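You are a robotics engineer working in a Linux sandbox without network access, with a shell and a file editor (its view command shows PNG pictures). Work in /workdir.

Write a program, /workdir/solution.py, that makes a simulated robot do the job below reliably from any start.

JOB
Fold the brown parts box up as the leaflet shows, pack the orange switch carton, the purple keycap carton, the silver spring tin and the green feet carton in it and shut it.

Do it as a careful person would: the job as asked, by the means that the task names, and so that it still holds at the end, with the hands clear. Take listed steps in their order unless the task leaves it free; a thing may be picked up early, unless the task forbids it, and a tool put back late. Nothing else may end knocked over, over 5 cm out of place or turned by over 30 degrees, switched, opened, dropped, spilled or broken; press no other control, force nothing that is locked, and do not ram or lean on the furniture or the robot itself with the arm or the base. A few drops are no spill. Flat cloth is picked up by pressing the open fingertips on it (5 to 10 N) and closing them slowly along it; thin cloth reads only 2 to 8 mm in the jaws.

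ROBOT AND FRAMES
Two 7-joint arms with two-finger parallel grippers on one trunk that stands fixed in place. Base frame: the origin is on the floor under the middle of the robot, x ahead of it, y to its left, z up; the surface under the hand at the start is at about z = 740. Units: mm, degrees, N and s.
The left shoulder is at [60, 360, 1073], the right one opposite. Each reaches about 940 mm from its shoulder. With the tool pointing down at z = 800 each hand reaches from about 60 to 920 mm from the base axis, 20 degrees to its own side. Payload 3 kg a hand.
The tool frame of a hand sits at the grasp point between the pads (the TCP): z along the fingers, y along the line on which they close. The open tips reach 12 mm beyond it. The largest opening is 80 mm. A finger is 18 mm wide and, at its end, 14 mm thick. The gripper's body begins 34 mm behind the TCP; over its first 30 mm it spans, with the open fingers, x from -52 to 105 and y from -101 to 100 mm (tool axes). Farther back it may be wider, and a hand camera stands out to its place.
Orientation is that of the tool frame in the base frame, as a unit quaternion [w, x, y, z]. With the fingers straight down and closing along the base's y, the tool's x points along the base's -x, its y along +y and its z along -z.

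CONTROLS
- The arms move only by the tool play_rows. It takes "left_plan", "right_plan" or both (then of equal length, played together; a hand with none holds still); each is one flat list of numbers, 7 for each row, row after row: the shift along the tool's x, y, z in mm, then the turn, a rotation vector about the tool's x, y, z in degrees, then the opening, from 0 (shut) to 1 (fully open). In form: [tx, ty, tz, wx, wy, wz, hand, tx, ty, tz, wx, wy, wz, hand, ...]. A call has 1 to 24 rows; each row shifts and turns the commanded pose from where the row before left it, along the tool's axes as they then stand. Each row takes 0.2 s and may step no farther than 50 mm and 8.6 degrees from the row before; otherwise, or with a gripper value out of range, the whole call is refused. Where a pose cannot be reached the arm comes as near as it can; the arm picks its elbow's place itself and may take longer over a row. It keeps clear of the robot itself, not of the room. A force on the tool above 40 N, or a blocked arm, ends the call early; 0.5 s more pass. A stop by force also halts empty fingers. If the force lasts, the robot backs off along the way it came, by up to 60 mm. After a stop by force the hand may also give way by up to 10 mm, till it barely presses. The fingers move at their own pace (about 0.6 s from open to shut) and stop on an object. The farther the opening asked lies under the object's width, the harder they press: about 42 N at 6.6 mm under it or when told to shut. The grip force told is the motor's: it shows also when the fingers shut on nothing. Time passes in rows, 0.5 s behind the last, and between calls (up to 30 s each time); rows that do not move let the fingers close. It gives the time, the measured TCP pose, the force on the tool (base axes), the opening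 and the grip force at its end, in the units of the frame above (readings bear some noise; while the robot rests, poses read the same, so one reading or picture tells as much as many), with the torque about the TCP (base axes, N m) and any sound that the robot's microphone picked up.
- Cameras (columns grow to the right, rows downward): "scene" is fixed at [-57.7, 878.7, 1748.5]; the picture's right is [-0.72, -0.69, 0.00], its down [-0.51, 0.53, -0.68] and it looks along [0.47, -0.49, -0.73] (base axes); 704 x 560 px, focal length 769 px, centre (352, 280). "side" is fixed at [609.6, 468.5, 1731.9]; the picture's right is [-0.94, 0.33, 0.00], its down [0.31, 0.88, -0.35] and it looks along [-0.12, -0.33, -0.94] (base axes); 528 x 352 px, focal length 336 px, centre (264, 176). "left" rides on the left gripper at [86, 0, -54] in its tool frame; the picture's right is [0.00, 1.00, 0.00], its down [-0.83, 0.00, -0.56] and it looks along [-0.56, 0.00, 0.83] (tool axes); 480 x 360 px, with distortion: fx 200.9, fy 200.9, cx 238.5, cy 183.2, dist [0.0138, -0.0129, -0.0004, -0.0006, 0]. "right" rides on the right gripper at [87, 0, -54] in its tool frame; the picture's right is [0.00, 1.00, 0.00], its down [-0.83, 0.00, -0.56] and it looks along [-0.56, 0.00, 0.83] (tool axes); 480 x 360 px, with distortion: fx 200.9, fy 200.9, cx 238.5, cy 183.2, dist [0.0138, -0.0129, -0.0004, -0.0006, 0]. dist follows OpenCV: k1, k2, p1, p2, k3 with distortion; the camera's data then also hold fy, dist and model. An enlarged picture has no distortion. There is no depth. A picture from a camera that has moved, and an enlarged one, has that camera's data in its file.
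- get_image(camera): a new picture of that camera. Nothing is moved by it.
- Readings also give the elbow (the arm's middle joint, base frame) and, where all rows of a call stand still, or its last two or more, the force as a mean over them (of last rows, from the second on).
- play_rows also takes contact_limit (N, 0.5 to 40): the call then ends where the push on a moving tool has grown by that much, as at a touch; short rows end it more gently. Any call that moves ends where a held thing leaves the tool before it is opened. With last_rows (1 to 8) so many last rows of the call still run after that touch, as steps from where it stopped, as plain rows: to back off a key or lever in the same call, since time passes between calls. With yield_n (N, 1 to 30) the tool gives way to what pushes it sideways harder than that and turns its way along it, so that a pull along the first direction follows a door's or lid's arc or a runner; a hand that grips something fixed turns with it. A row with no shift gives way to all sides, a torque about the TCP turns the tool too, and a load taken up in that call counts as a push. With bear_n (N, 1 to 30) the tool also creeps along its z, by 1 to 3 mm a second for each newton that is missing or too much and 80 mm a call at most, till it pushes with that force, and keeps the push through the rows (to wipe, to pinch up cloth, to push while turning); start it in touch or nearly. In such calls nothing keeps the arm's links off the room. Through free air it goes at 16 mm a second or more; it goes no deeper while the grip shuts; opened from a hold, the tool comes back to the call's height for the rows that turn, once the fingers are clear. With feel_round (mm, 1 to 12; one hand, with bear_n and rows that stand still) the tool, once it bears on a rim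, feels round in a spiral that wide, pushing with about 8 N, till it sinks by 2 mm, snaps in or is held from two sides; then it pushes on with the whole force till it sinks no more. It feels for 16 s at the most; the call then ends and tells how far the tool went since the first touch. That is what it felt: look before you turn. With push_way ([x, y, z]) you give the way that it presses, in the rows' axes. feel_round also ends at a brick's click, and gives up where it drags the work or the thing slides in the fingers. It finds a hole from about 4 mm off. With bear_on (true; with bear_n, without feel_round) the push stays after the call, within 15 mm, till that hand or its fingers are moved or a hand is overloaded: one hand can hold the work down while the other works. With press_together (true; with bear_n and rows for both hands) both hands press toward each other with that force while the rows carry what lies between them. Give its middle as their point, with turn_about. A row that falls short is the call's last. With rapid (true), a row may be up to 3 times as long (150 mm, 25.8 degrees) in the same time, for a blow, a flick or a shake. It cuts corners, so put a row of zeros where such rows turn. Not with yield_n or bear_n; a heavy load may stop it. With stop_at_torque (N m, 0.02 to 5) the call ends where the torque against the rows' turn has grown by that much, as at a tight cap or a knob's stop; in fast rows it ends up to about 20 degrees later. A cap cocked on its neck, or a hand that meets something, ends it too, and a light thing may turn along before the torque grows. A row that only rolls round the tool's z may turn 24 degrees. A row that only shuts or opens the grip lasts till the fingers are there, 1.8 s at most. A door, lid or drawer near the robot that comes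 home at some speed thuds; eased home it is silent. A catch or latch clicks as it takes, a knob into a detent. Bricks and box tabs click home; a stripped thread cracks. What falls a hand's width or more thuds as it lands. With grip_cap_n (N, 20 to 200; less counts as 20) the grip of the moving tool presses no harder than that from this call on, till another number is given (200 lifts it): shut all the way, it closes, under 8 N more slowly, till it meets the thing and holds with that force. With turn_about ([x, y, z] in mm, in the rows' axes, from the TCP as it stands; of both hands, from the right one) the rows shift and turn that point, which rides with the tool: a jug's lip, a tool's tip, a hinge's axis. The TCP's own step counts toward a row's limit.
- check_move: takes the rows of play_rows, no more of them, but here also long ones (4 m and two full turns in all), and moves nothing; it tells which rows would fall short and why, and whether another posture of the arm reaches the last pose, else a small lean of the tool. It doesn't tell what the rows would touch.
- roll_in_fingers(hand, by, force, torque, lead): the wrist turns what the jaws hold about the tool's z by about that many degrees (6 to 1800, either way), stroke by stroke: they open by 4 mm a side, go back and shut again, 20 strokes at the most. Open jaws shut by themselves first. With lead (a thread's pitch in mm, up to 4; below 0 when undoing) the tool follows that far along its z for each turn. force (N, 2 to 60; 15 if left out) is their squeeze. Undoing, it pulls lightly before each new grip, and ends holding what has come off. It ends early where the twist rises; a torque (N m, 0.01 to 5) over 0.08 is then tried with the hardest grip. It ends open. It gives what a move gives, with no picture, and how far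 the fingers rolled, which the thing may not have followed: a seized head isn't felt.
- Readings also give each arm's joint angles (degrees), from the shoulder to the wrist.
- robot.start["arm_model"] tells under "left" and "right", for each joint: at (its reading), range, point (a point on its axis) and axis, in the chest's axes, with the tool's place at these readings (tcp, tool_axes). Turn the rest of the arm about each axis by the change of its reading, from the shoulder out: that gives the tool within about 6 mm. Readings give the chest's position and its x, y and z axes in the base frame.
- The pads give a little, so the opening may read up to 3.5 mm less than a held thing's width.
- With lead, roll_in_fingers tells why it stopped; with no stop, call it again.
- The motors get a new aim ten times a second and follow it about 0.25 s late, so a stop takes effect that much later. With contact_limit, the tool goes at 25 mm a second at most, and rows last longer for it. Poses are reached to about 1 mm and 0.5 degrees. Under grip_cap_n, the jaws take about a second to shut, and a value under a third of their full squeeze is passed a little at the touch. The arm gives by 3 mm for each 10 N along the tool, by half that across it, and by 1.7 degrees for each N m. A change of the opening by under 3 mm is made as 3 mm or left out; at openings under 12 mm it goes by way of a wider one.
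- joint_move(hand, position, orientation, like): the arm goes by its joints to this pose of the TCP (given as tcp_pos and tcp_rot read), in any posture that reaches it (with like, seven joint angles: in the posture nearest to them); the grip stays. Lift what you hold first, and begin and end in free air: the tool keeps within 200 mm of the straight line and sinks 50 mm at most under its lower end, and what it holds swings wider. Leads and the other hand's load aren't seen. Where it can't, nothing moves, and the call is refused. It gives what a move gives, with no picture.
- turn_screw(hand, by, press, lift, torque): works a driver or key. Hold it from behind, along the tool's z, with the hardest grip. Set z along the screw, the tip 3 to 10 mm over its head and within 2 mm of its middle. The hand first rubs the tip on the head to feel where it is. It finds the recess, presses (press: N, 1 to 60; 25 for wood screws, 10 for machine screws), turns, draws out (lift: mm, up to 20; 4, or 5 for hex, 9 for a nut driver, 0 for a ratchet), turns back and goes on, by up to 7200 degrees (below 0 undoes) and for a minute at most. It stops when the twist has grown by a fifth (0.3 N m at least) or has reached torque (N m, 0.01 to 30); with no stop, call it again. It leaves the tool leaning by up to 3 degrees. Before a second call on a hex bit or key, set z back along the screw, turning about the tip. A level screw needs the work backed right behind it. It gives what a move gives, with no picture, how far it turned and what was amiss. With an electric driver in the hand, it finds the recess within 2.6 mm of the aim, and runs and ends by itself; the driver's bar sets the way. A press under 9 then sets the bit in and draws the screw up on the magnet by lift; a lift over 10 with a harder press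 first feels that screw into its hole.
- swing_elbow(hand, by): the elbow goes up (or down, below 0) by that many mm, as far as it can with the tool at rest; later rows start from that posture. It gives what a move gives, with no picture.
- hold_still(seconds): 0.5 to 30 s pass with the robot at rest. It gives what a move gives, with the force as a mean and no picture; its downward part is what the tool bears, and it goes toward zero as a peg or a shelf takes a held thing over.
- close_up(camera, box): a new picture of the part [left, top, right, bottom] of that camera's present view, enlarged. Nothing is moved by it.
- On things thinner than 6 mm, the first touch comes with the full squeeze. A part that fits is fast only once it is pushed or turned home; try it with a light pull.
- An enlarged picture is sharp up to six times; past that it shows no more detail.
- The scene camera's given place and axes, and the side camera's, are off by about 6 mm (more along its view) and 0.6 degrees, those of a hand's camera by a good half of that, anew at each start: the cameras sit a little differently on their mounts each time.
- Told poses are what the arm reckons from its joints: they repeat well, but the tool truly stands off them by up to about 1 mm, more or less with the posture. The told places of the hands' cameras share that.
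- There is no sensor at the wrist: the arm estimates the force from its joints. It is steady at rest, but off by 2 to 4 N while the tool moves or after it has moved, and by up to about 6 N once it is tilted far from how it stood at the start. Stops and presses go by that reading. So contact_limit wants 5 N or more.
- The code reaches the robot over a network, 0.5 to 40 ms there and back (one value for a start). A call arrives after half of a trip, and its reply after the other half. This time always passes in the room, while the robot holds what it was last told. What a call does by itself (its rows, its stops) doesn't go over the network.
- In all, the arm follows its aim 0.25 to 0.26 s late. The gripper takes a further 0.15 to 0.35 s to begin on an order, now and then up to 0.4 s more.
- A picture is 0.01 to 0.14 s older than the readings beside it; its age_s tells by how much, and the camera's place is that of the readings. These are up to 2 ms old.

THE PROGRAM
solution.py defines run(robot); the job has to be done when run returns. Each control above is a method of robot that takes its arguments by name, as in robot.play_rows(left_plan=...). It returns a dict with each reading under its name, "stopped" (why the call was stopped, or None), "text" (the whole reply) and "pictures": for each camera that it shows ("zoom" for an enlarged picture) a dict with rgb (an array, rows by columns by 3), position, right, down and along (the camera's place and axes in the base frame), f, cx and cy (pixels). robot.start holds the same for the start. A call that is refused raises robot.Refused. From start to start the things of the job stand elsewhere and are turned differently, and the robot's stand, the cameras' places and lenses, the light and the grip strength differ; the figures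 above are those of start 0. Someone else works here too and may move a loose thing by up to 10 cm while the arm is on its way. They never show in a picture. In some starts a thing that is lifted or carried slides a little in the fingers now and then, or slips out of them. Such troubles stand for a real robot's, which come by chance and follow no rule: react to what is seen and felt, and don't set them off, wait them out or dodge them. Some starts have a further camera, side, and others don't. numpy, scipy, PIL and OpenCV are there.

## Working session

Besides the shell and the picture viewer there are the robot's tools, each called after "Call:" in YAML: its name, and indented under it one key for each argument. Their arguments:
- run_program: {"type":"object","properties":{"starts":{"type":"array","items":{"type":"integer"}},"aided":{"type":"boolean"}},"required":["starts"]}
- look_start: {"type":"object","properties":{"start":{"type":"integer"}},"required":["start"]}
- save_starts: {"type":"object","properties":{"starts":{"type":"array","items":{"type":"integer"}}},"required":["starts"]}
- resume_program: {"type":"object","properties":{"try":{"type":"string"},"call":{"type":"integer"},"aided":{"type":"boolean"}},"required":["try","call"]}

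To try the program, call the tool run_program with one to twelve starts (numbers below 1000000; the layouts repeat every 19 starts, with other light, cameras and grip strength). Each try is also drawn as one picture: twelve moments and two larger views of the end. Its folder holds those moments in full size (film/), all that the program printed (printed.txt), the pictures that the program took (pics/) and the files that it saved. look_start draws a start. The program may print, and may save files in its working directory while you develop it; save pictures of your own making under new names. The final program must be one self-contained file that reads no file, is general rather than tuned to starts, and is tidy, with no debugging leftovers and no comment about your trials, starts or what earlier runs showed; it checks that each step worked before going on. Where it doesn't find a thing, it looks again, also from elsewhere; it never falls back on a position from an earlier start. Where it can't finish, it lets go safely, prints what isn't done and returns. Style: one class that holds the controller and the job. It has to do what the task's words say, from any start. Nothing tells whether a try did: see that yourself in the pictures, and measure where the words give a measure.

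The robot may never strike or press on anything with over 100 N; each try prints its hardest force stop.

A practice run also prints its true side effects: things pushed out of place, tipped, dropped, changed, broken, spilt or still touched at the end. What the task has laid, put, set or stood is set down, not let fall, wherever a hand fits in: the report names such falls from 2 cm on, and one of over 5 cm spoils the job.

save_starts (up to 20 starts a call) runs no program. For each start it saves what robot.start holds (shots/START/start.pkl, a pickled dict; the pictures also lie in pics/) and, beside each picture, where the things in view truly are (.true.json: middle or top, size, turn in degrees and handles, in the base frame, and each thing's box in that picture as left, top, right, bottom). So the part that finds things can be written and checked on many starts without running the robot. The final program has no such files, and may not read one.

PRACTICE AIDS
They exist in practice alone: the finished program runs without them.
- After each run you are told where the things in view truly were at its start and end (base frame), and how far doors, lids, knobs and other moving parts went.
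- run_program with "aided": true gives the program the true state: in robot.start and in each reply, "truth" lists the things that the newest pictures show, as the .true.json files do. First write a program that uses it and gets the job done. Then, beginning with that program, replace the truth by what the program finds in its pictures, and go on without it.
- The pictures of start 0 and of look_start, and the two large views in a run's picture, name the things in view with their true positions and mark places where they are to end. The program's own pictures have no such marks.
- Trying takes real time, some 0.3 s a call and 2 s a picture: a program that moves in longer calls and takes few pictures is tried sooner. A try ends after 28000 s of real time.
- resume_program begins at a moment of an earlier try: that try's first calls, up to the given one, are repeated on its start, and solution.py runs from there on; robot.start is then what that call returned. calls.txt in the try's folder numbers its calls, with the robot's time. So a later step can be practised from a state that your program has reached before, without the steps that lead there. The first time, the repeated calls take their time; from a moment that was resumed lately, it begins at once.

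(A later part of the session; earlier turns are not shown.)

```bash
cd /workdir; cat b.sh lg.sh; wc -l dev/*.py
```

```text
#!/bin/bash
cat dev/kin.py dev/lib.py dev/prims.py dev/prims2.py dev/prims3.py "$@" > solution.py
#!/bin/bash
d=$(ls -d runs/* | sort -t/ -k2 -n | tail -1); echo $d; cat $d/log.txt; tail -5 $d/printed.txt
   32 dev/e1.py
    7 dev/e10.py
   16 dev/e11.py
   14 dev/e12.py
   16 dev/e13.py
   20 dev/e14.py
   13 dev/e15.py
    7 dev/e16.py
    7 dev/e17.py
    3 dev/e18.py
   11 dev/e19.py
   13 dev/e2.py
    5 dev/e20.py
   15 dev/e21.py
    7 dev/e22.py
   13 dev/e23.py
   16 dev/e24.py
   12 dev/e25.py
   19 dev/e3.py
   25 dev/e4.py
   25 dev/e5.py
   13 dev/e6.py
    8 dev/e7.py
   15 dev/e8.py
   13 dev/e9.py
   48 dev/kin.py
  104 dev/lib.py
   68 dev/prims.py
   63 dev/prims2.py
  112 dev/prims3.py
  740 total
```

```bash
cd /workdir; cat dev/kin.py dev/lib.py dev/prims.py
```

```text
import numpy as np
from scipy.spatial.transform import Rotation as Rot
from scipy.spatial import cKDTree
class Arm:
    def __init__(s,m,chest=(0,0,1073)):
        s.at=np.array(m['at']);s.rng=np.array(m['range']);s.P=np.array(m['point'])+chest;s.A=np.array(m['axis']);s.A/=np.linalg.norm(s.A,axis=1)[:,None]
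        s.tcp=np.array(m['tcp'])+chest;u,_,v=np.linalg.svd(np.array(m['tool_axes']).T);s.R=u@v
    def fk(s,q):
        R=np.eye(3);t=np.zeros(3);P=[];A=[]
        Rs=Rot.from_rotvec(s.A*np.radians(np.array(q)-s.at)[:,None]).as_matrix()
        for i in range(7):
            P.append(R@s.P[i]+t);A.append(R@s.A[i])
            t=t+R@(s.P[i]-Rs[i]@s.P[i]);R=R@Rs[i]
        return R@s.tcp+t,R@s.R,np.array(P),np.array(A)
    def ik(s,p,R,q,n=60):
        q=np.array(q,float)
        for k in range(n):
            t,Q,P,A=s.fk(q);e=np.r_[(p-t)/300,Rot.from_matrix(R@Q.T).as_rotvec()]
            if np.abs(e).max()<2e-4: break
            J=np.c_[np.cross(A,t-P)/300,A].T
            m=np.minimum(q-s.rng[:,0],s.rng[:,1]-q);W=np.clip(m/15,.02,1)
            dq=W*(J.T@np.linalg.solve((J*W)@J.T+1e-4*np.eye(6),e))
            dq*=min(1,.2/np.abs(dq).max());q=np.clip(q+np.degrees(dq),s.rng[:,0],s.rng[:,1])
        return q,np.abs(e).max()*300
def boxpts(lo,hi,d=8):
    g=[np.linspace(a,b,max(2,int((b-a)/d)+2)) for a,b in zip(lo,hi)]
    G=np.stack(np.meshgrid(*g,indexing='ij'),-1).reshape(-1,3)
    return G[((G==lo)|(G==hi)).any(1)]
def cyl(r,z0,z1,d=10):
    a=np.linspace(0,2*np.pi,int(6.3*r/d),endpoint=False)
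    return np.array([(r*np.cos(t),r*np.sin(t),z) for t in a for z in np.linspace(z0,z1,int((z1-z0)/d)+2)])
BODY=np.vstack([boxpts((-18,-94,-44),(18,94,-34)),boxpts((-21,-101,-112),(21,101,-42)),boxpts((-52,-16,-80),(-21,16,-44)),
  boxpts((-12,-12,-12),(12,12,12))@Rot.from_euler('y',-34,degrees=True).as_matrix().T+(89,0,-61),boxpts((21,-5,-88),(80,5,-68)),
  cyl(32,-110,-85),cyl(45,-265,-108),boxpts((-28,30,-148),(28,88,-108))])
def handpts(o):
    f=np.vstack([boxpts((-8.7,0,-5.5),(8.7,13.5,12),5),boxpts((-10.5,0,-34),(10.5,25,-22),6),boxpts((-9.5,0,-22),(9.5,19,-5.5),6)])+(0,40*o,0)
    return np.vstack([f,f*(1,-1,1),BODY])
def spheres(arm,q,o):
    t,R,P,A=arm.fk(q)
    H=handpts(o)@R.T+t
    w=P[5];f=t-207*R[:,2];e=P[3]
    e2=w+(A[4]*((e-w)@A[4]))
    C=[(w+(f-w)*k,52) for k in(0,.5,1)]+[(w+A[5]*k,50) for k in(-45,45)]+[(w+(e2-w)*k,68) for k in np.linspace(.1,1,10)]+[(e,85)]+[(e+(P[0]-e)*k,75) for k in np.linspace(0,1,6)]
    return H,np.array([c for c,r in C]),np.array([r for c,r in C])
def gap(a,b):
    Ha,Ca,ra=a;Hb,Cb,rb=b;ta,tb=cKDTree(Ha),cKDTree(Hb)
    return min(ta.query(Hb,distance_upper_bound=200)[0].min(),(ta.query(Cb)[0]-rb).min(),(tb.query(Ca)[0]-ra).min(),(np.linalg.norm(Ca[:,None]-Cb,axis=2)-ra[:,None]-rb).min())
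ARM={'left': {'at': [8.84, 12.05, 4.58, 106.19, -1.08, 61.79, 13.89], 'range': [[-164.0, 164.0], [-99.0, 99.0], [-164.0, 164.0], [6.0, 174.0], [-164.0, 164.0], [-33.0, 179.0], [-209.0, 119.0]], 'point': [[60.0, 360.0, 0.0], [60.0, 360.0, 0.0], [125.2, 349.9, 309.0], [203.6, 331.0, 291.9], [570.5, 242.3, 183.1], [570.5, 242.3, 183.1], [655.9, 221.2, 76.1]], 'axis': [[0.0, 0.0, -1.0], [0.1538, 0.9881, 0.0], [-0.2063, 0.0321, -0.978], [0.2304, 0.973, -0.0167], [-0.8558, 0.2107, 0.4725], [0.239, 0.971, -0.0001], [-0.0002, 0.0001, 1.0]], 'slides': [False, False, False, False, False, False, False], 'tcp': [656.0, 221.2, -23.9], 'tool_axes': [[-1.0, -0.001, -0.0002], [-0.001, 1.0, -0.0001], [0.0002, -0.0001, -1.0]]}, 'right': {'at': [-1.28, 2.49, 0.05, 126.99, -0.03, 50.49, -1.23], 'range': [[-164.0, 164.0], [-99.0, 99.0], [-164.0, 164.0], [6.0, 174.0], [-164.0, 164.0], [-33.0, 179.0], [-209.0, 119.0]], 'point': [[60.0, -360.0, 0.0], [60.0, -360.0, 0.0], [73.8, -360.3, 315.7], [156.2, -362.1, 312.1], [504.9, -369.5, 131.6], [504.9, -369.5, 131.6], [592.9, -371.4, 24.6]], 'axis': [[0.0, 0.0, 1.0], [0.0223, 0.9998, 0.0], [0.0435, -0.001, 0.9991], [0.0214, 0.9998, 0.0], [0.7716, -0.0165, -0.6359], [0.0211, 0.9998, -0.0003], [0.0005, -0.0003, -1.0]], 'slides': [False, False, False, False, False, False, False], 'tcp': [593.0, -371.4, -75.4], 'tool_axes': [[-1.0, -0.0005, -0.0005], [-0.0005, 1.0, -0.0003], [0.0005, -0.0003, -1.0]]}}
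import numpy as np, cv2, json
from scipy.spatial.transform import Rotation as Rot, Slerp
np.set_printoptions(precision=1,suppress=True,linewidth=200)
import builtins
LOG=open('log.txt','w')
def print(*a,**k): builtins.print(*a,file=LOG,flush=True)
def V(*a): return np.array(a,float)
def unit(v): v=np.asarray(v,float); return v/np.linalg.norm(v)
def rot(axis,deg): return Rot.from_rotvec(unit(axis)*np.radians(deg)).as_matrix()
X,Y,Z=np.eye(3)
DOWN=np.diag([-1.,1,-1])
def q2m(q): return Rot.from_quat([q[1],q[2],q[3],q[0]]).as_matrix()
def m2q(R): x,y,z,w=Rot.from_matrix(R).as_quat(); return [float(w),float(x),float(y),float(z)]
def tool(cam_az,lean_az=0,lean=0):
    """camera side (tool x) towards azimuth cam_az; the body leans by `lean` towards azimuth lean_az"""
    R=rot(Z,cam_az-180)@DOWN
    return rot(rot(Z,lean_az)@Y,lean)@R
class Dev:
    def __init__(s,robot):
        s.r=robot; s.last=robot.start; s.cmd={}; s.open={}
        for h in('left','right'): s.sync(h); s.open[h]=min(1,max(0,s.last[h+'_gripper_width']/80))
        s.c=None; s.n=0; s.loose=False; s.only=()
    def meas(s,h): return np.array(s.last[h+'_tcp_pos'],float),q2m(s.last[h+'_tcp_rot'])
    def sync(s,h): s.cmd[h]=s.meas(h)
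    def force(s,h): return np.array(s.last[h+'_wrist_force'])
    def call(s,name,**k):
        r=getattr(s.r,name)(**k); s.n+=1
        s.last={**s.last,**r}; return r
    def dense(s,h,way,step=40,turn=7):
        p,R=s.cmd[h]; o=s.open[h]; out=[]
        for w in way:
            q,Q=np.array(w[0],float),w[1]; o=w[2] if len(w)>2 and w[2] is not None else o
            rv=Rot.from_matrix(R.T@Q).as_rotvec()
            n=max(1,int(np.ceil(max(np.linalg.norm(q-p)/step,np.degrees(np.linalg.norm(rv))/turn)-1e-6)))
            for i in range(1,n+1): out.append((p+(q-p)*i/n,R@Rot.from_rotvec(rv*i/n).as_matrix(),o))
            p,R=q,Q
        return out
    def rows(s,h,poses):
        p,R=s.cmd[h]; out=[]
        for q,Q,o in poses:
            out+=[*(R.T@(q-p)),*np.degrees(Rot.from_matrix(R.T@Q).as_rotvec()),o]; p,R=q,Q
        return [round(float(v),4) for v in out]
    def play(s,ways,step=40,turn=7,say=None,**k):
        D={h:s.dense(h,w,step,turn) for h,w in ways.items()}
        n=max(map(len,D.values()))
        for h in D: D[h]+= [D[h][-1]]*(n-len(D[h]))
        i=0
        while i<n:
            r=s.call('play_rows',**{h+'_plan':s.rows(h,D[h][i:i+24]) for h in D},**k)
            for h in D:
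                e=D[h][i:i+24][-1]; s.cmd[h]=e[:2]; s.open[h]=e[2]
            for key in r:
                if 'out of reach' in key: print('   SHORT',key[:5],r[key]); raise RuntimeError('short')
            if r['stopped'] and 'left the tool' in r['stopped'] and s.loose:
                print('   (left tool)',r['stopped'][:20])
                for h in D: s.sync(h)
                i+=int(r['stopped'].split()[3]); continue
            i+=24
            if r['stopped'] or 'bear_n' in k or 'yield_n' in k:
                if r['stopped']: print('   STOP',r['stopped'][:110])
                for h in D: s.sync(h)
                if r['stopped']: raise RuntimeError('stopped')
        if say is not None:
            for h in D: s.say(h,say)
            extra=[l for l in r['text'].split('\n') if not l.startswith(('time','left_','right_','chest','left joints','right joints','stop'))]
            if extra: print('   ',extra)
        return r
    def go(s,h,p=None,R=None,o=None,**k):
        return s.play({h:[(s.cmd[h][0] if p is None else p,s.cmd[h][1] if R is None else R,o)]},**k)
    def jm(s,h,p,R,like=None):
        k={} if like is None else {'like':[float(v) for v in like]}
        r=s.call('joint_move',hand=h,position=[float(v) for v in p],orientation=m2q(R),**k); s.sync(h); return r
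    def say(s,h,t=''):
        p,R=s.meas(h); e=np.degrees(np.linalg.norm(Rot.from_matrix(R.T@s.cmd[h][1]).as_rotvec()))
        loc=f' loc {s.B.T@(p-s.c)} Fl {s.B.T@s.force(h)}' if s.c is not None else f' F {s.force(h)}'
        print(f"#{s.n} {t} {h[0]} p {p} err {p-s.cmd[h][0]} {e:.1f}{loc} w {s.last[h+'_gripper_width']} q {np.round(s.last[h+'_joint angles']).astype(int)}")
    def truth(s,r=None):
        return {t['name'].replace('brown parts box ','') or 'lost':t for t in (r or s.last).get('truth',[])}
    def box_from_truth(s):
        b=s.truth()['brown parts box']; s.c=V(*b['centre'][:2],740); s.yaw=b['yaw']; s.B=rot(Z,b['yaw'])
    def W(s,*p): return s.c+s.B@np.array(p,float).ravel()
    def angles(s,t=''):
        T=s.truth(); b=T.get('brown parts box',{})
        print(f'#{s.n} {t} ANG',b.get('centre'),b.get('yaw'),b.get('tilt'),' '.join(f"{''.join(w[0] for w in k.split()) if ' ' in k else k}={v['now']:.0f}" for k,v in sorted(T.items()) if 'now' in v and (not s.only or any(o in k for o in s.only))))
    def snap(s,t='',cam='scene',at=None,size=200):
        if at is None: at=s.W(0,0,30)
        c=s.r.start['pictures'].get(cam) if s.r.start.get('pictures') else None
        if c is None or cam in('left','right'):
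            if not hasattr(s,'cams'): s.cams={}
            if cam not in s.cams or cam in('left','right'): s.cams[cam]=s.call('get_image',camera=cam)['pictures'][cam]
            c=s.cams[cam]
        d=at-c['position']; z=d@c['along']; u=d@c['right']/z*c['f']+c['cx']; v=d@c['down']/z*c['f']+c['cy']; w=size/z*c['f']
        H,Wd=c['rgb'].shape[:2]
        r=s.call('close_up',camera=cam,box=[int(max(0,u-w)),int(max(0,v-w*H/Wd)),int(min(Wd,u+w)),int(min(H,v+w*H/Wd))])
        s.angles(t); return r
    def T(s,cam_az,lean_az=0,lean=0): return s.B@tool(cam_az,lean_az,lean)
    def tip(s,h,p,R,off=(0,0,12),o=None): return (s.W(p)-R@np.array(off,float),R,o)
    def still(s,h,n=2,say=None): return s.play({h:[s.cmd[h]]*n},say=say)
    def press(s,h,p,R,o=0,depth=6,z=3):
        """put the lowest fingertip corner on the card at p and press"""
        low=max(-(R@V(x,y,12))[2] for x in(-8.5,8.5) for y in(-13.5-40*o,13.5+40*o))
        q=s.W(p[0],p[1],0)-R@V(0,0,12); q[2]=740+z+low
        s.play({h:[(q+70*Z,R,o),(q+4*Z,R,o)]})
        s.go(h,q-0.5*Z,step=1); s.go(h,q-depth*Z,step=2,say='pressed')
def dirv(az): return V(np.cos(np.radians(az)),np.sin(np.radians(az)),0)
TIPS=np.array([(x,y,11.6) for x in(-8.5,8.5) for y in(-13,13)])
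class P(Dev):
    def __init__(s,robot):
        super().__init__(robot); s.arms={h:Arm(ARM[h]) for h in ARM}; s.mingap=999
    def call(s,name,**k):
        r=super().call(name,**k)
        if r.get('heard'): print(f'   #{s.n} HEARD',r['heard'])
        if getattr(s,'verbose',0): print(r['text']); s.verbose-=1
        if name in('play_rows','joint_move'):
            H=[handpts(s.open[h])@s.meas(h)[1].T+s.meas(h)[0] for h in('left','right')]
            g=cKDTree(H[0]).query(H[1],distance_upper_bound=50)[0].min()
            if g<12: print(f'   #{s.n} GAP {g:.0f}')
        return r
    def play(s,ways,**k):
        r=super().play(ways,**k)
        for h in ways:
            p,R=s.meas(h); e=np.degrees(np.linalg.norm(Rot.from_matrix(R.T@s.cmd[h][1]).as_rotvec())); dp=p-s.cmd[h][0]
            if e>2 or np.linalg.norm(dp[:2])>4 or not -4<dp[2]<14: s.say(h,'OFF')
        return r
    def see(s,t='',cam='scene',size=170,at=(0,0,20),update=True):
        s.snap(t,cam,s.W(at),size)
        if update and 'brown parts box' in s.truth():
            b=s.truth()['brown parts box']
            if np.hypot(*(V(*b['centre'][:2])-s.c[:2]))>1.4 or abs(b['yaw']-s.yaw)>.6: s.box_from_truth()
    def rise(s,h,z=88):
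        p,R=s.cmd[h]; s.play({h:[(V(p[0],p[1],max(p[2],740+z)),R)]})
    def park(s,h):
        s.rise(h); sg=1 if h=='left' else -1
        s.play({h:[(V(500,s.c[1]+sg*300,930),s.cmd[h][1])]})
    def over(s,h,pose,z=88):
        s.rise(h,z); s.play({h:[(V(pose[0][0],pose[0][1],740+z),pose[1],pose[2])]})
    def hold(s,h,p,R,o=0,depth=9):
        low=max(-(R@V(x,y,12))[2] for x in(-8.5,8.5) for y in(-13.5-40*o,13.5+40*o))
        q=s.W(p[0],p[1],0)-R@V(0,0,12); q[2]=743+low
        s.over(h,(q,R,o)); s.go(h,q+4*Z); s.go(h,q-0.5*Z,step=1); s.go(h,q-depth*Z,step=2,say='hold')
    def drag(s,h,c,yaw,at=(0,30),cam=270):
        s.hold(h,at,s.T(cam),1,depth=7); p,R=s.cmd[h]; l=s.B.T@(p-s.c); Rl=s.B.T@R
        s.c=V(*c,740); s.yaw=yaw; s.B=rot(Z,yaw)
        s.go(h,s.W(l),s.B@Rl,step=10,turn=3); s.go(h,s.cmd[h][0]+12*Z,step=3); s.rise(h)
    def lift(s,h,hinge,az,L,cam,top=70,pre=3.5,o=1):
        R=s.T(cam,az,3); u=dirv(az); sg=np.sign((s.B.T@R)[:,1]@u); c=(0,40*o*sg,11.4); H=V(*hinge,1.5)
        def at(x,z): return s.tip(h,H+u*x+(z-1.5)*Z,R,c,o)
        def arc(r,a): return at(r*np.cos(np.radians(a)),1.5+r*np.sin(np.radians(a)))
        s.over(h,at(L+7,0)); s.play({h:[at(L+7,4)]}); s.play({h:[at(L+7,-.3),at(L-pre,.3)]},step=1)
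        s.play({h:[arc(L-pre,b) for b in range(2,41,3)]+[arc(L-pre-(b-40)/6,b) for b in range(43,top+1,3)]},step=3)
        s.play({h:[at(L+10,L)]},step=8)
    def crease_pose(s,h,hinge,az,r,a,R):
        u=dirv(az); t=u*np.cos(np.radians(a))+Z*np.sin(np.radians(a)); n=u*np.sin(np.radians(a))-Z*np.cos(np.radians(a))
        C=TIPS@(s.B.T@R).T; m=C.mean(0)
        return (s.W(V(*hinge,1.5)+t*r+n*(1.5-((C-m)@n).min())-m),R,0)
    def crease(s,h,hinge,az,r,peak,cam,lean=25,start=35):
        R=s.T(cam,az,lean); f=lambda a,r=r: s.crease_pose(h,hinge,az,r,a,R)
        e=f(start); e0=(e[0]+s.B@dirv(az)*25,R,0)
        s.over(h,e0); s.play({h:[e0]})
        s.play({h:[e]+[f(a) for a in np.linspace(start,peak,int((peak-start)/6))]},step=5)
        s.snap(f'peak {peak}',at=s.W(*hinge,20),size=150)
        s.play({h:[f(a) for a in np.linspace(peak,70,12)]},step=6); s.rise(h)
    def ear_pose(s,h,sx,sy,a,R,r=42,z=22):
        t=V(-sx*np.sin(np.radians(a)),sy*np.cos(np.radians(a)),0); n=V(sx*np.cos(np.radians(a)),sy*np.sin(np.radians(a)),0)
        C=TIPS@(s.B.T@R).T; m=C.mean(0)
        return (s.W(V(sx*96.5,sy*58,z)+t*r+n*(1.5-((C-m)@n).min())-m),R,0)
    def ear(s,h,sx,sy,peak,R,**k):
        f=lambda a: s.ear_pose(h,sx,sy,a,R,**k)
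        s.over(h,f(-20)); s.play({h:[f(-20)]})
        s.play({h:[f(a) for a in np.linspace(-20,peak,30)]},step=6)
        s.snap(f'peak {peak}',at=s.W(sx*80,sy*50,20),size=150)
        s.play({h:[f(a) for a in np.linspace(peak,70,12)]},step=8); s.rise(h)
```

```bash
cd /workdir; cat dev/prims2.py dev/prims3.py dev/e25.py
```

```text
def cs(a): return np.cos(np.radians(a)),np.sin(np.radians(a))
class Q(P):
    LOW={'left':-15,'right':137}
    def split(s,h,R):
        """azimuth (in the arm's continuous range) and lean rotation vector"""
        ax=np.cross(-Z,R[:,2]); n=np.linalg.norm(ax); rv=ax/n*np.arctan2(n,-R[2,2]) if n>1e-9 else V(0,0,0)
        x=Rot.from_rotvec(-rv).apply(R[:,0]); az=np.degrees(np.arctan2(x[1],x[0]))
        return (az-s.LOW[h]+30)%360+s.LOW[h]-30,rv
    def route(s,h,pose,z=88):
        p,R=s.cmd[h]; q,Qr=pose[:2]; o=pose[2] if len(pose)>2 else None
        a=V(p[0],p[1],max(p[2],740+z)); b=V(q[0],q[1],max(q[2],740+z))
        (a0,l0),(a1,l1)=s.split(h,R),s.split(h,Qr)
        n=max(1,int(np.ceil(max(np.linalg.norm(b-a)/45,(abs(a1-a0)+np.degrees(np.linalg.norm(l1-l0)))/8))))
        way=[(a,R,None)] if a[2]>p[2]+1 else []
        for t in np.linspace(0,1,n+1)[1:]:
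            way.append((a+(b-a)*t,Rot.from_rotvec(l0+(l1-l0)*t).as_matrix()@tool(a0+(a1-a0)*t),o))
        return way
    def over(s,h,pose,z=88): s.play({h:s.route(h,pose,z)},step=46,turn=8.2)
    def park(s,h):
        s.over(h,(V(480,s.c[1]+(330 if h=='left' else -400),940),tool(180)))
    def wait(s,t): s.call('hold_still',seconds=t)
    def ang(s,t='',cam='side'):
        s.call('get_image',camera=cam); s.angles(t)
    def padpose(s,h,hinge,az,cam):
        u=dirv(az); sg=np.sign((s.B.T@s.T(cam))[:,1]@u); H=V(*hinge,0)
        def at(x,z,lean=2.5,o=1): return s.tip(h,H+u*x+z*Z,s.T(cam,az,lean),(0,40*o*sg,12),o)
        return at
    def raise_edge(s,h,at,L,pre=5.5,top=70,z=88,o=1):
        s.over(h,at(L+6,0),z); s.play({h:[at(L+6,5)]}); s.play({h:[at(L+6,-1.5)]},step=1)
        zc=-1.5+s.meas(h)[0][2]-s.cmd[h][0][2]
        s.play({h:[at(L+6,zc-1),at(L-pre,zc-1)]},step=1,say=f'preload zc={zc:.1f}')
        rad=lambda a: np.interp(a,[0,12,40,70],[L-pre,L-pre,L-pre,L-pre-4])
        s.play({h:[at(L-pre,zc+1),at(L-pre,zc+3)]+[at(rad(a)*cs(a)[0],zc+rad(a)*cs(a)[1],2.5,np.interp(a,[40,70],[1,o])) for a in [*range(7,41,3),*range(43,top+1,3)]]},step=5)
    def crease(s,h,at,r,peak,dwell=8,start=75,lean=18):
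        arc=lambda a,n=1.5: at(r*cs(a)[0]+n*cs(a)[1],1.5+r*cs(a)[1]-n*cs(a)[0],np.interp(a,[60,100],[2.5,lean]) if start>70 else lean)
        s.play({h:[arc(a) for a in np.linspace(start,peak,int((peak-start)/6))]},step=6)
        s.ang(f'peak {peak}'); s.wait(dwell)
        s.play({h:[arc(a) for a in np.linspace(peak,65,10)]},step=10); s.rise(h)
    def hold_floor(s,h,sx,X=60,lean=12):
        s.hold(h,(sx*X,0),s.T(0 if sx>0 else 180,0 if sx>0 else 180,lean),.6,depth=10)
    def pinch(s,h,sx,Y=0,lean=0,cam=270,z=24,press=0):
        R=s.T(cam,90,lean); f=lambda z,o: s.tip(h,(sx*96.5,Y,z),R,(0,0,12),o)
        s.over(h,f(z,.6)); s.play({h:[f(z,.6)]},step=25); s.play({h:[f(z,0)]})
        if press: s.play({h:[f(z-press,0)]},step=1.5)
        s.say(h,'pinch')
    def release(s,h,o=.6):
        p,R=s.meas(h); s.play({h:[(p,R,0)]}); s.play({h:[(p,R,o)]}); s.rise(h)
    def carry(s,h,c,yaw,xmax,ymin):
        p,R=s.cmd[h]; l=s.B.T@(p-s.c)+3*Z; Rl=s.B.T@R; dy=(yaw-s.yaw+180)%360-180; way=[]
        O=np.array([(sx*x,y,0) for sx in(-1,1) for x,y in((75,264),(133,201),(146,-98),(134,-117),(90,-166))]); mid=V(0,45,0)
        m0=s.W(mid); m1=V(*c,740)+rot(Z,yaw)@mid
        for t in np.linspace(0,1,25):
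            B=rot(Z,s.yaw+dy*t); cc=m0+(m1-m0)*t-B@mid; o=O@B.T+cc
            k=min(1,6*t); cc=cc+k*V(-max(0,o[:,0].max()-xmax),max(0,ymin-o[:,1].min()),0)
            way.append((cc+B@l,B@Rl,0))
        s.play({h:way},step=15,turn=5); s.c=cc; s.yaw=yaw; s.B=B; s.go(h,s.cmd[h][0]-3*Z)
    def ear(s,h,sx,sy,peak,cam,r=42,z=31,dwell=8):
        R=s.T(cam); f=lambda a: s.ear_pose(h,sx,sy,a,R,r,z)
        e=f(0); e0=(e[0]+s.B@V(sx*18,0,0),R,0)
        s.over(h,e0); s.play({h:[e0]})
        s.play({h:[f(a) for a in np.linspace(0,peak,20)]},step=8)
        s.see(f'ear peak {peak}',update=False); s.wait(dwell)
        s.play({h:[f(a) for a in np.linspace(peak,65,8)]},step=10); s.rise(h)
class S(Q):
    def touch(s,p,n,R):
        """closed fingertips against the plane through p (box frame) from the side n"""
        C=TIPS@(s.B.T@R).T; m=C.mean(0)
        return (s.W(p+n*(1.5-((C-m)@n).min())-m),R,0)
    def swing(s,hinge,u,w,r,a,R):
        c,si=cs(a); return s.touch(hinge+r*(u*c+w*si),u*si-w*c,R)
    def crease2(s,h,hinge,az,L,r,peak,cam=None,lean=20,dwell=8,back=65):
        R=s.T(az if cam is None else cam,az,lean); u=dirv(az); H=V(*hinge,1.5); f=lambda a: s.swing(H,u,Z,r,a,R)
        e0=s.touch(H+u*(L+6)+6*Z,u,R)
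        s.over(h,e0); s.play({h:[e0]})
        s.play({h:[s.touch(H+u*(L-6)+8*Z,u,R)]+[s.swing(H,u,Z,np.interp(a,[25,60],[L-7,r]),a,R) for a in np.linspace(25,peak,int((peak-25)/7))]},step=6)
        s.ang(f'peak {peak}'); s.wait(dwell)
        s.play({h:[f(a) for a in np.linspace(peak,back,10)]},step=10); s.rise(h)
    def pinch2(s,h,sx,Y=0,tilt=75,cam=270,r=24,press=4):
        R=s.T(cam,90-90*sx,90-tilt); f=lambda r,o,dz=0: s.tip(h,(sx*(96.5+r*cs(tilt)[0]),Y,1.5+r*cs(tilt)[1]+dz),R,(0,0,12),o)
        s.over(h,f(r,.6)); s.play({h:[f(r,.6)]},step=25); s.play({h:[f(r,0)]})
        if press: s.play({h:[f(r,0,-press)]},step=1.5)
        s.say(h,'pinch')
    def ear2(s,h,sx,sy,peak,r=44,dwell=8,twist=15):
        def f(a,back=False):
            lean=np.interp(a,[20,70],[12,3]); z=np.interp(a,[20,50,90],[8,13,26]); c,si=cs(86)
            if back: lean,z=3,26
            R=s.T(90-90*sx-sx*sy*twist*np.clip(a/90,0,1),90-90*sx,lean)
            return s.swing(V(sx*(96.5+z*c),sy*58,1.5+z*si),sy*Y,V(-sx*si,0,c),r,a,R)
        e=f(0); e0=(e[0]+s.B@V(sx*14,0,0),e[1],0)
        s.over(h,e0); s.play({h:[e0]})
        s.play({h:[f(a) for a in np.linspace(0,30,5)]},step=8); s.ang('ear 30')
        s.play({h:[f(a) for a in np.linspace(37,65,5)]},step=8); s.ang('ear 65')
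        s.play({h:[f(a) for a in np.linspace(72,peak,12)]},step=8)
        s.wait(dwell)
        s.play({h:[f(a,True) for a in np.linspace(peak,65,8)]},step=10); s.rise(h)
    def expect(s,name,lo,hi):
        T=s.truth()
        if name in T and not lo<=T[name]['now']<=hi: raise RuntimeError(name)
    def raise_edge(s,h,at,L,pre=5.5,z=88,top=58):
        u=unit(at(1,0)[0]-at(0,0)[0])
        s.over(h,at(L+45,0),z); s.play({h:[at(L+6,15),at(L+6,5)]}); s.play({h:[at(L+6,-1.5)]},step=1)
        zc=-1.5+s.meas(h)[0][2]-s.cmd[h][0][2]; F0=s.force(h)@u
        s.play({h:[at(L+6,zc-1),at(L-pre+1,zc-1)]},step=1); e=(s.meas(h)[0]-s.cmd[h][0])@u
        print(f'#{s.n} preload zc={zc:.1f} e={e:.1f} F0 {F0:.1f} F {s.force(h)@u:.1f}')
        r=L-pre+1-np.clip(1.3*(4.8-e),0,4); pt=lambda a,r: (r*cs(a)[0],zc+r*cs(a)[1])
        s.play({h:[at(r,zc-1),at(r,zc-1),at(r,zc+1),at(r,zc+3)]+[at(*pt(a,r)) for a in range(8,41,4)]},step=5); print(f'#{s.n} top1 r={r:.1f} {s.force(h)@u:.1f}')
        s.play({h:[at(L+7,30),at(L+7,6)]},step=8); s.ang('stroke1')
        r=L-pre; s.play({h:[at(L+6,zc+2),at(L,zc+1),at(r,zc+1),at(r,zc+3)]+[at(*pt(a,r)) for a in range(7,top+1,3)]},step=3); print(f'#{s.n} top2 {s.force(h)@u:.1f}')
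        s.play({h:[at(L+5,L)]},step=8)
    def resync(s,h):
        Dev.play(s,{h:[(s.cmd[h][0]+(0,0,max(25,828-s.cmd[h][0][2])),s.cmd[h][1])]}); p,R=s.cmd[h]; s.jm(h,p,R,s.last[h+'_joint angles']); s.cmd[h]=(p,R)
    def ear3(s,h,sx,sy,peak=145,r=39,tilt=83,dwell=8,hgt=32):
        c,si=cs(tilt); t=V(sx*c,0,si); w=V(-sx*si,0,c); H=V(sx*96.5,sy*58,1.5)
        def f(a,o=0,up=0):
            e=sy*Y*cs(a)[0]+w*cs(a)[1]; x=-e; R=s.B@np.c_[x,np.cross(-t,x),-t]
            return s.tip(h,H+e*r+t*(hgt+up),R,(0,0,12),o)
        s.over(h,f(0,.4,35)); s.play({h:[f(0,.4,35),f(0,.4)]},step=25); s.play({h:[f(0)]}); pass
        s.play({h:[f(a) for a in np.linspace(0,peak,21)[1:]]},turn=8)
        s.wait(dwell)
        s.play({h:[f(a) for a in np.linspace(peak,85,9)[1:]]},turn=8); s.play({h:[f(85,.35)]}); s.play({h:[f(85,.35,40)]})
    def grip_side(s,h,sx,Y=0,lean=0,tilt=88,cam=270,r=26,press=0):
        R=s.B@rot(V(0,1,0),sx*(90-tilt))@tool(cam,90,lean); f=lambda r,o,dz=0: s.tip(h,(sx*(96.5+r*cs(tilt)[0]),Y,1.5+r*cs(tilt)[1]+dz),R,(0,0,12),o)
        s.over(h,f(r,.6)); s.play({h:[f(r,.6)]},step=25); s.play({h:[f(r,0)]})
        if press: s.play({h:[f(r,0,-press)]},step=1.5)
    def pitch(s,h,Yh,deg,dwell=8,dz=0):
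        p,R=s.cmd[h]; H=s.W(0,Yh,1.5); ax=s.B@X
        f=lambda a: (H+rot(ax,a)@(p-H)+dz*Z*min(1,abs(a)/15),rot(ax,a)@R,0)
        s.play({h:[f(a) for a in np.linspace(0,deg,13)[1:]]},step=20); s.say(h,'pitched'); s.see('pitched',update=False,size=220); s.wait(dwell)
        s.play({h:[f(a) for a in np.linspace(deg,0,13)[1:]]},step=20)
    def park(s,h):
        s.over(h,(V(420,600 if h=='left' else -200,960),tool(180)))
    def strad(s,h,X0,cam,Yi,z,w,lean):
        """inner pad's bottom edge at (Yi,z), opening w"""
        R=s.T(cam,270,lean); sg=np.sign((s.B.T@R)[1,1]); return s.tip(h,(X0,Yi,z),R,(0,sg*w/2,12),w/80)
    def rollpose(s,h,X0,cam,tot,fw=89):
        a1=np.interp(tot,[28,60,100,130,150],[28,48,70,84,fw]); a2=(tot-a1)/2; e=lambda t: V(-cs(t)[0],cs(t)[1])
        h3=V(-61.5,1.5)+49.3*e(a1)+6.7*e(a1+a2); n=-e(tot+90)
        lean=np.interp(tot,[190,250],[25,0]); back=13.5*V(*cs(lean))
        r=np.interp(tot,[28,60,100,130,160,190,215,270],[26,33,36,32,31,34,39,41])
        p=h3+r*e(tot)+n*(1.5+max(0,-back@n))
        w=48 if tot<190 else min(48,(p[0]+65)/cs(lean)[0])
        return p,w,lean
    def free(s,h,up=25):
        Dev.play(s,{h:[(s.cmd[h][0]+up*Z,s.cmd[h][1])]*3}); s.sync(h)
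    def lidframe(s,a4,a5=0):
        e=lambda a: V(0,*cs(a)); h5=V(0,61.5,1.5)+49*e(a4); return h5,e(a4+a5),e(a4+a5+90)
    def wingpose(s,h,sx,a4,o,up=0,lean0=30,cam=270):
        h5,e,n=s.lidframe(a4); R=s.T(cam,90,lean0-a4); p=h5+72*e+22*n+V(sx*92,0,0)
        q=s.tip(h,p,R,(0,0,8),o); return (q[0]-up*R[:,2],R,o)
    def flappose(s,h,a4,a5,a6,o,up=0,cam=180,X0=0,r=18):
        h5,e,n=s.lidframe(a4,a5); h6=h5+113*e; a=a4+a5+a6; R=s.T(cam,90,90-a)
        return s.tip(h,h6+(r+up)*V(0,*cs(a))+V(X0,0,0),R,(0,0,12),o)
    def grip_front(s,h,X0,lean,press=3):
        az=0 if X0>=0 else 180; R=s.T(az,az,lean); f=lambda z,o: s.tip(h,(X0,-58.2,z),R,(0,0,12),o)
        s.over(h,f(27,.5)); s.play({h:[f(27,.5)]},step=25); s.play({h:[f(27,0)]})
        if press: s.play({h:[f(27-press,0)]},step=1.5)
    def raise2(s,h,at,L,pre=5.5,top=80):
        u=unit(at(1,0)[0]-at(0,0)[0])
        s.over(h,at(L+45,0)); s.play({h:[at(L+6,15),at(L+6,5)]}); s.play({h:[at(L+6,-1.5)]},step=1)
        zc=-1.5+s.meas(h)[0][2]-s.cmd[h][0][2]
        s.play({h:[at(L+6,zc-1),at(L-pre+1,zc-1)]},step=1); e=(s.meas(h)[0]-s.cmd[h][0])@u
        print(f'#{s.n} preload zc={zc:.1f} e={e:.1f} F {s.force(h)@u:.1f}')
        r=L-pre+1-np.clip(1.3*(4.8-e),0,4); pt=lambda a,r: (r*cs(a)[0],zc+r*cs(a)[1])
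        s.play({h:[at(r,zc-1),at(r,zc-1),at(r,zc+1),at(r,zc+3)]+[at(*pt(a,r)) for a in range(8,41,4)]},step=5); print(f'#{s.n} top1 r={r:.1f} {s.force(h)@u:.1f}')
        o=.55; g=lambda x,z: at(x,z,6,o)
        s.play({h:[at(L+7,30),g(L+7,30),g(L+7,30),g(L+7,8)]},step=8); s.ang('stroke1')
        r=L-pre; s.play({h:[g(L+6,zc+3),g(L,zc+3),g(r,zc+3)]+[g(*pt(a,r)) for a in range(8,top+1,4)]},step=3); print(f'#{s.n} top2 {s.force(h)@u:.1f}'); s.ang('top2'); s.wait(4)
        s.play({h:[g(*pt(a,r+3)) for a in(70,60,50)]+[g(L+5,L*.7)]},step=8)
    def crease3(s,h,hinge,az,L,r,peak,lean=15,dwell=6,back=75):
        R=s.T(az,az,lean); u=dirv(az); H=V(*hinge,1.5); f=lambda a: s.swing(H,u,Z,r,a,R)
        e0=s.touch(H+u*(L+2)+.4*L*Z,u,R)
        s.over(h,(e0[0]+s.B@u*60,s.cmd[h][1],0)); s.over(h,(e0[0]+s.B@u*60,R,0)); s.play({h:[(e0[0]+s.B@u*10+25*Z,R,0),e0]})
        s.play({h:[f(a) for a in np.linspace(38,peak,int((peak-38)/7))]},step=6)
        s.ang(f'peak {peak}'); s.wait(dwell)
        s.play({h:[f(a) for a in np.linspace(peak,back,10)]},step=10); s.rise(h)
def run(robot):
    d=S(robot); d.box_from_truth(); d.only=('wing','lid','back wall'); d.open={'left':.6,'right':0}
    d.park('left'); h='right'; d.grip_front(h,0,0,0); d.carry(h,(520,150),0,9999,-999); d.release(h); d.park(h); d.see('moved')
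    d.grip_side('right',1,-25,-25,cam=270,press=3)
    h='left'; f=lambda *a: d.wingpose(h,-1,*a,lean0=35,cam=90)
    d.over(h,f(0,.5,40)); d.play({h:[f(0,.5,40),f(0,.5)]},step=20); d.play({h:[f(0,0)]},say='wing')
    d.play({h:[f(a,0) for a in range(4,81,4)]},say='up'); d.ang('peak','side'); d.wait(6); d.play({h:[f(a,0) for a in range(76,38,-4)]}); d.play({h:[f(40,.5)]}); d.play({h:[f(40,.5,60)]}); d.ang('rest','side')
    f=lambda *a: d.flappose(h,*a,X0=-20,cam=180)
    d.over(h,f(40,0,15,1,60),z=190); d.ang('lid up','side')
    d.play({h:[f(40,0,15,1,60),f(40,0,15,1)]},step=20); d.play({h:[f(40,0,15,0)]},say='flap'); d.ang('bite','side')
    d.play({h:[f(40,0,a,0) for a in range(20,101,5)]},say='turned'); d.see('turned',update=False,size=220); d.wait(6)
    d.play({h:[f(40+k,0,100-4*k,0) for k in range(0,11,2)]}); d.play({h:[f(50,0,60,.6)]}); d.play({h:[f(50,0,60,.6,50)]}); d.ang('rest','side'); d.park(h); d.see('rest',update=False,size=220)
```

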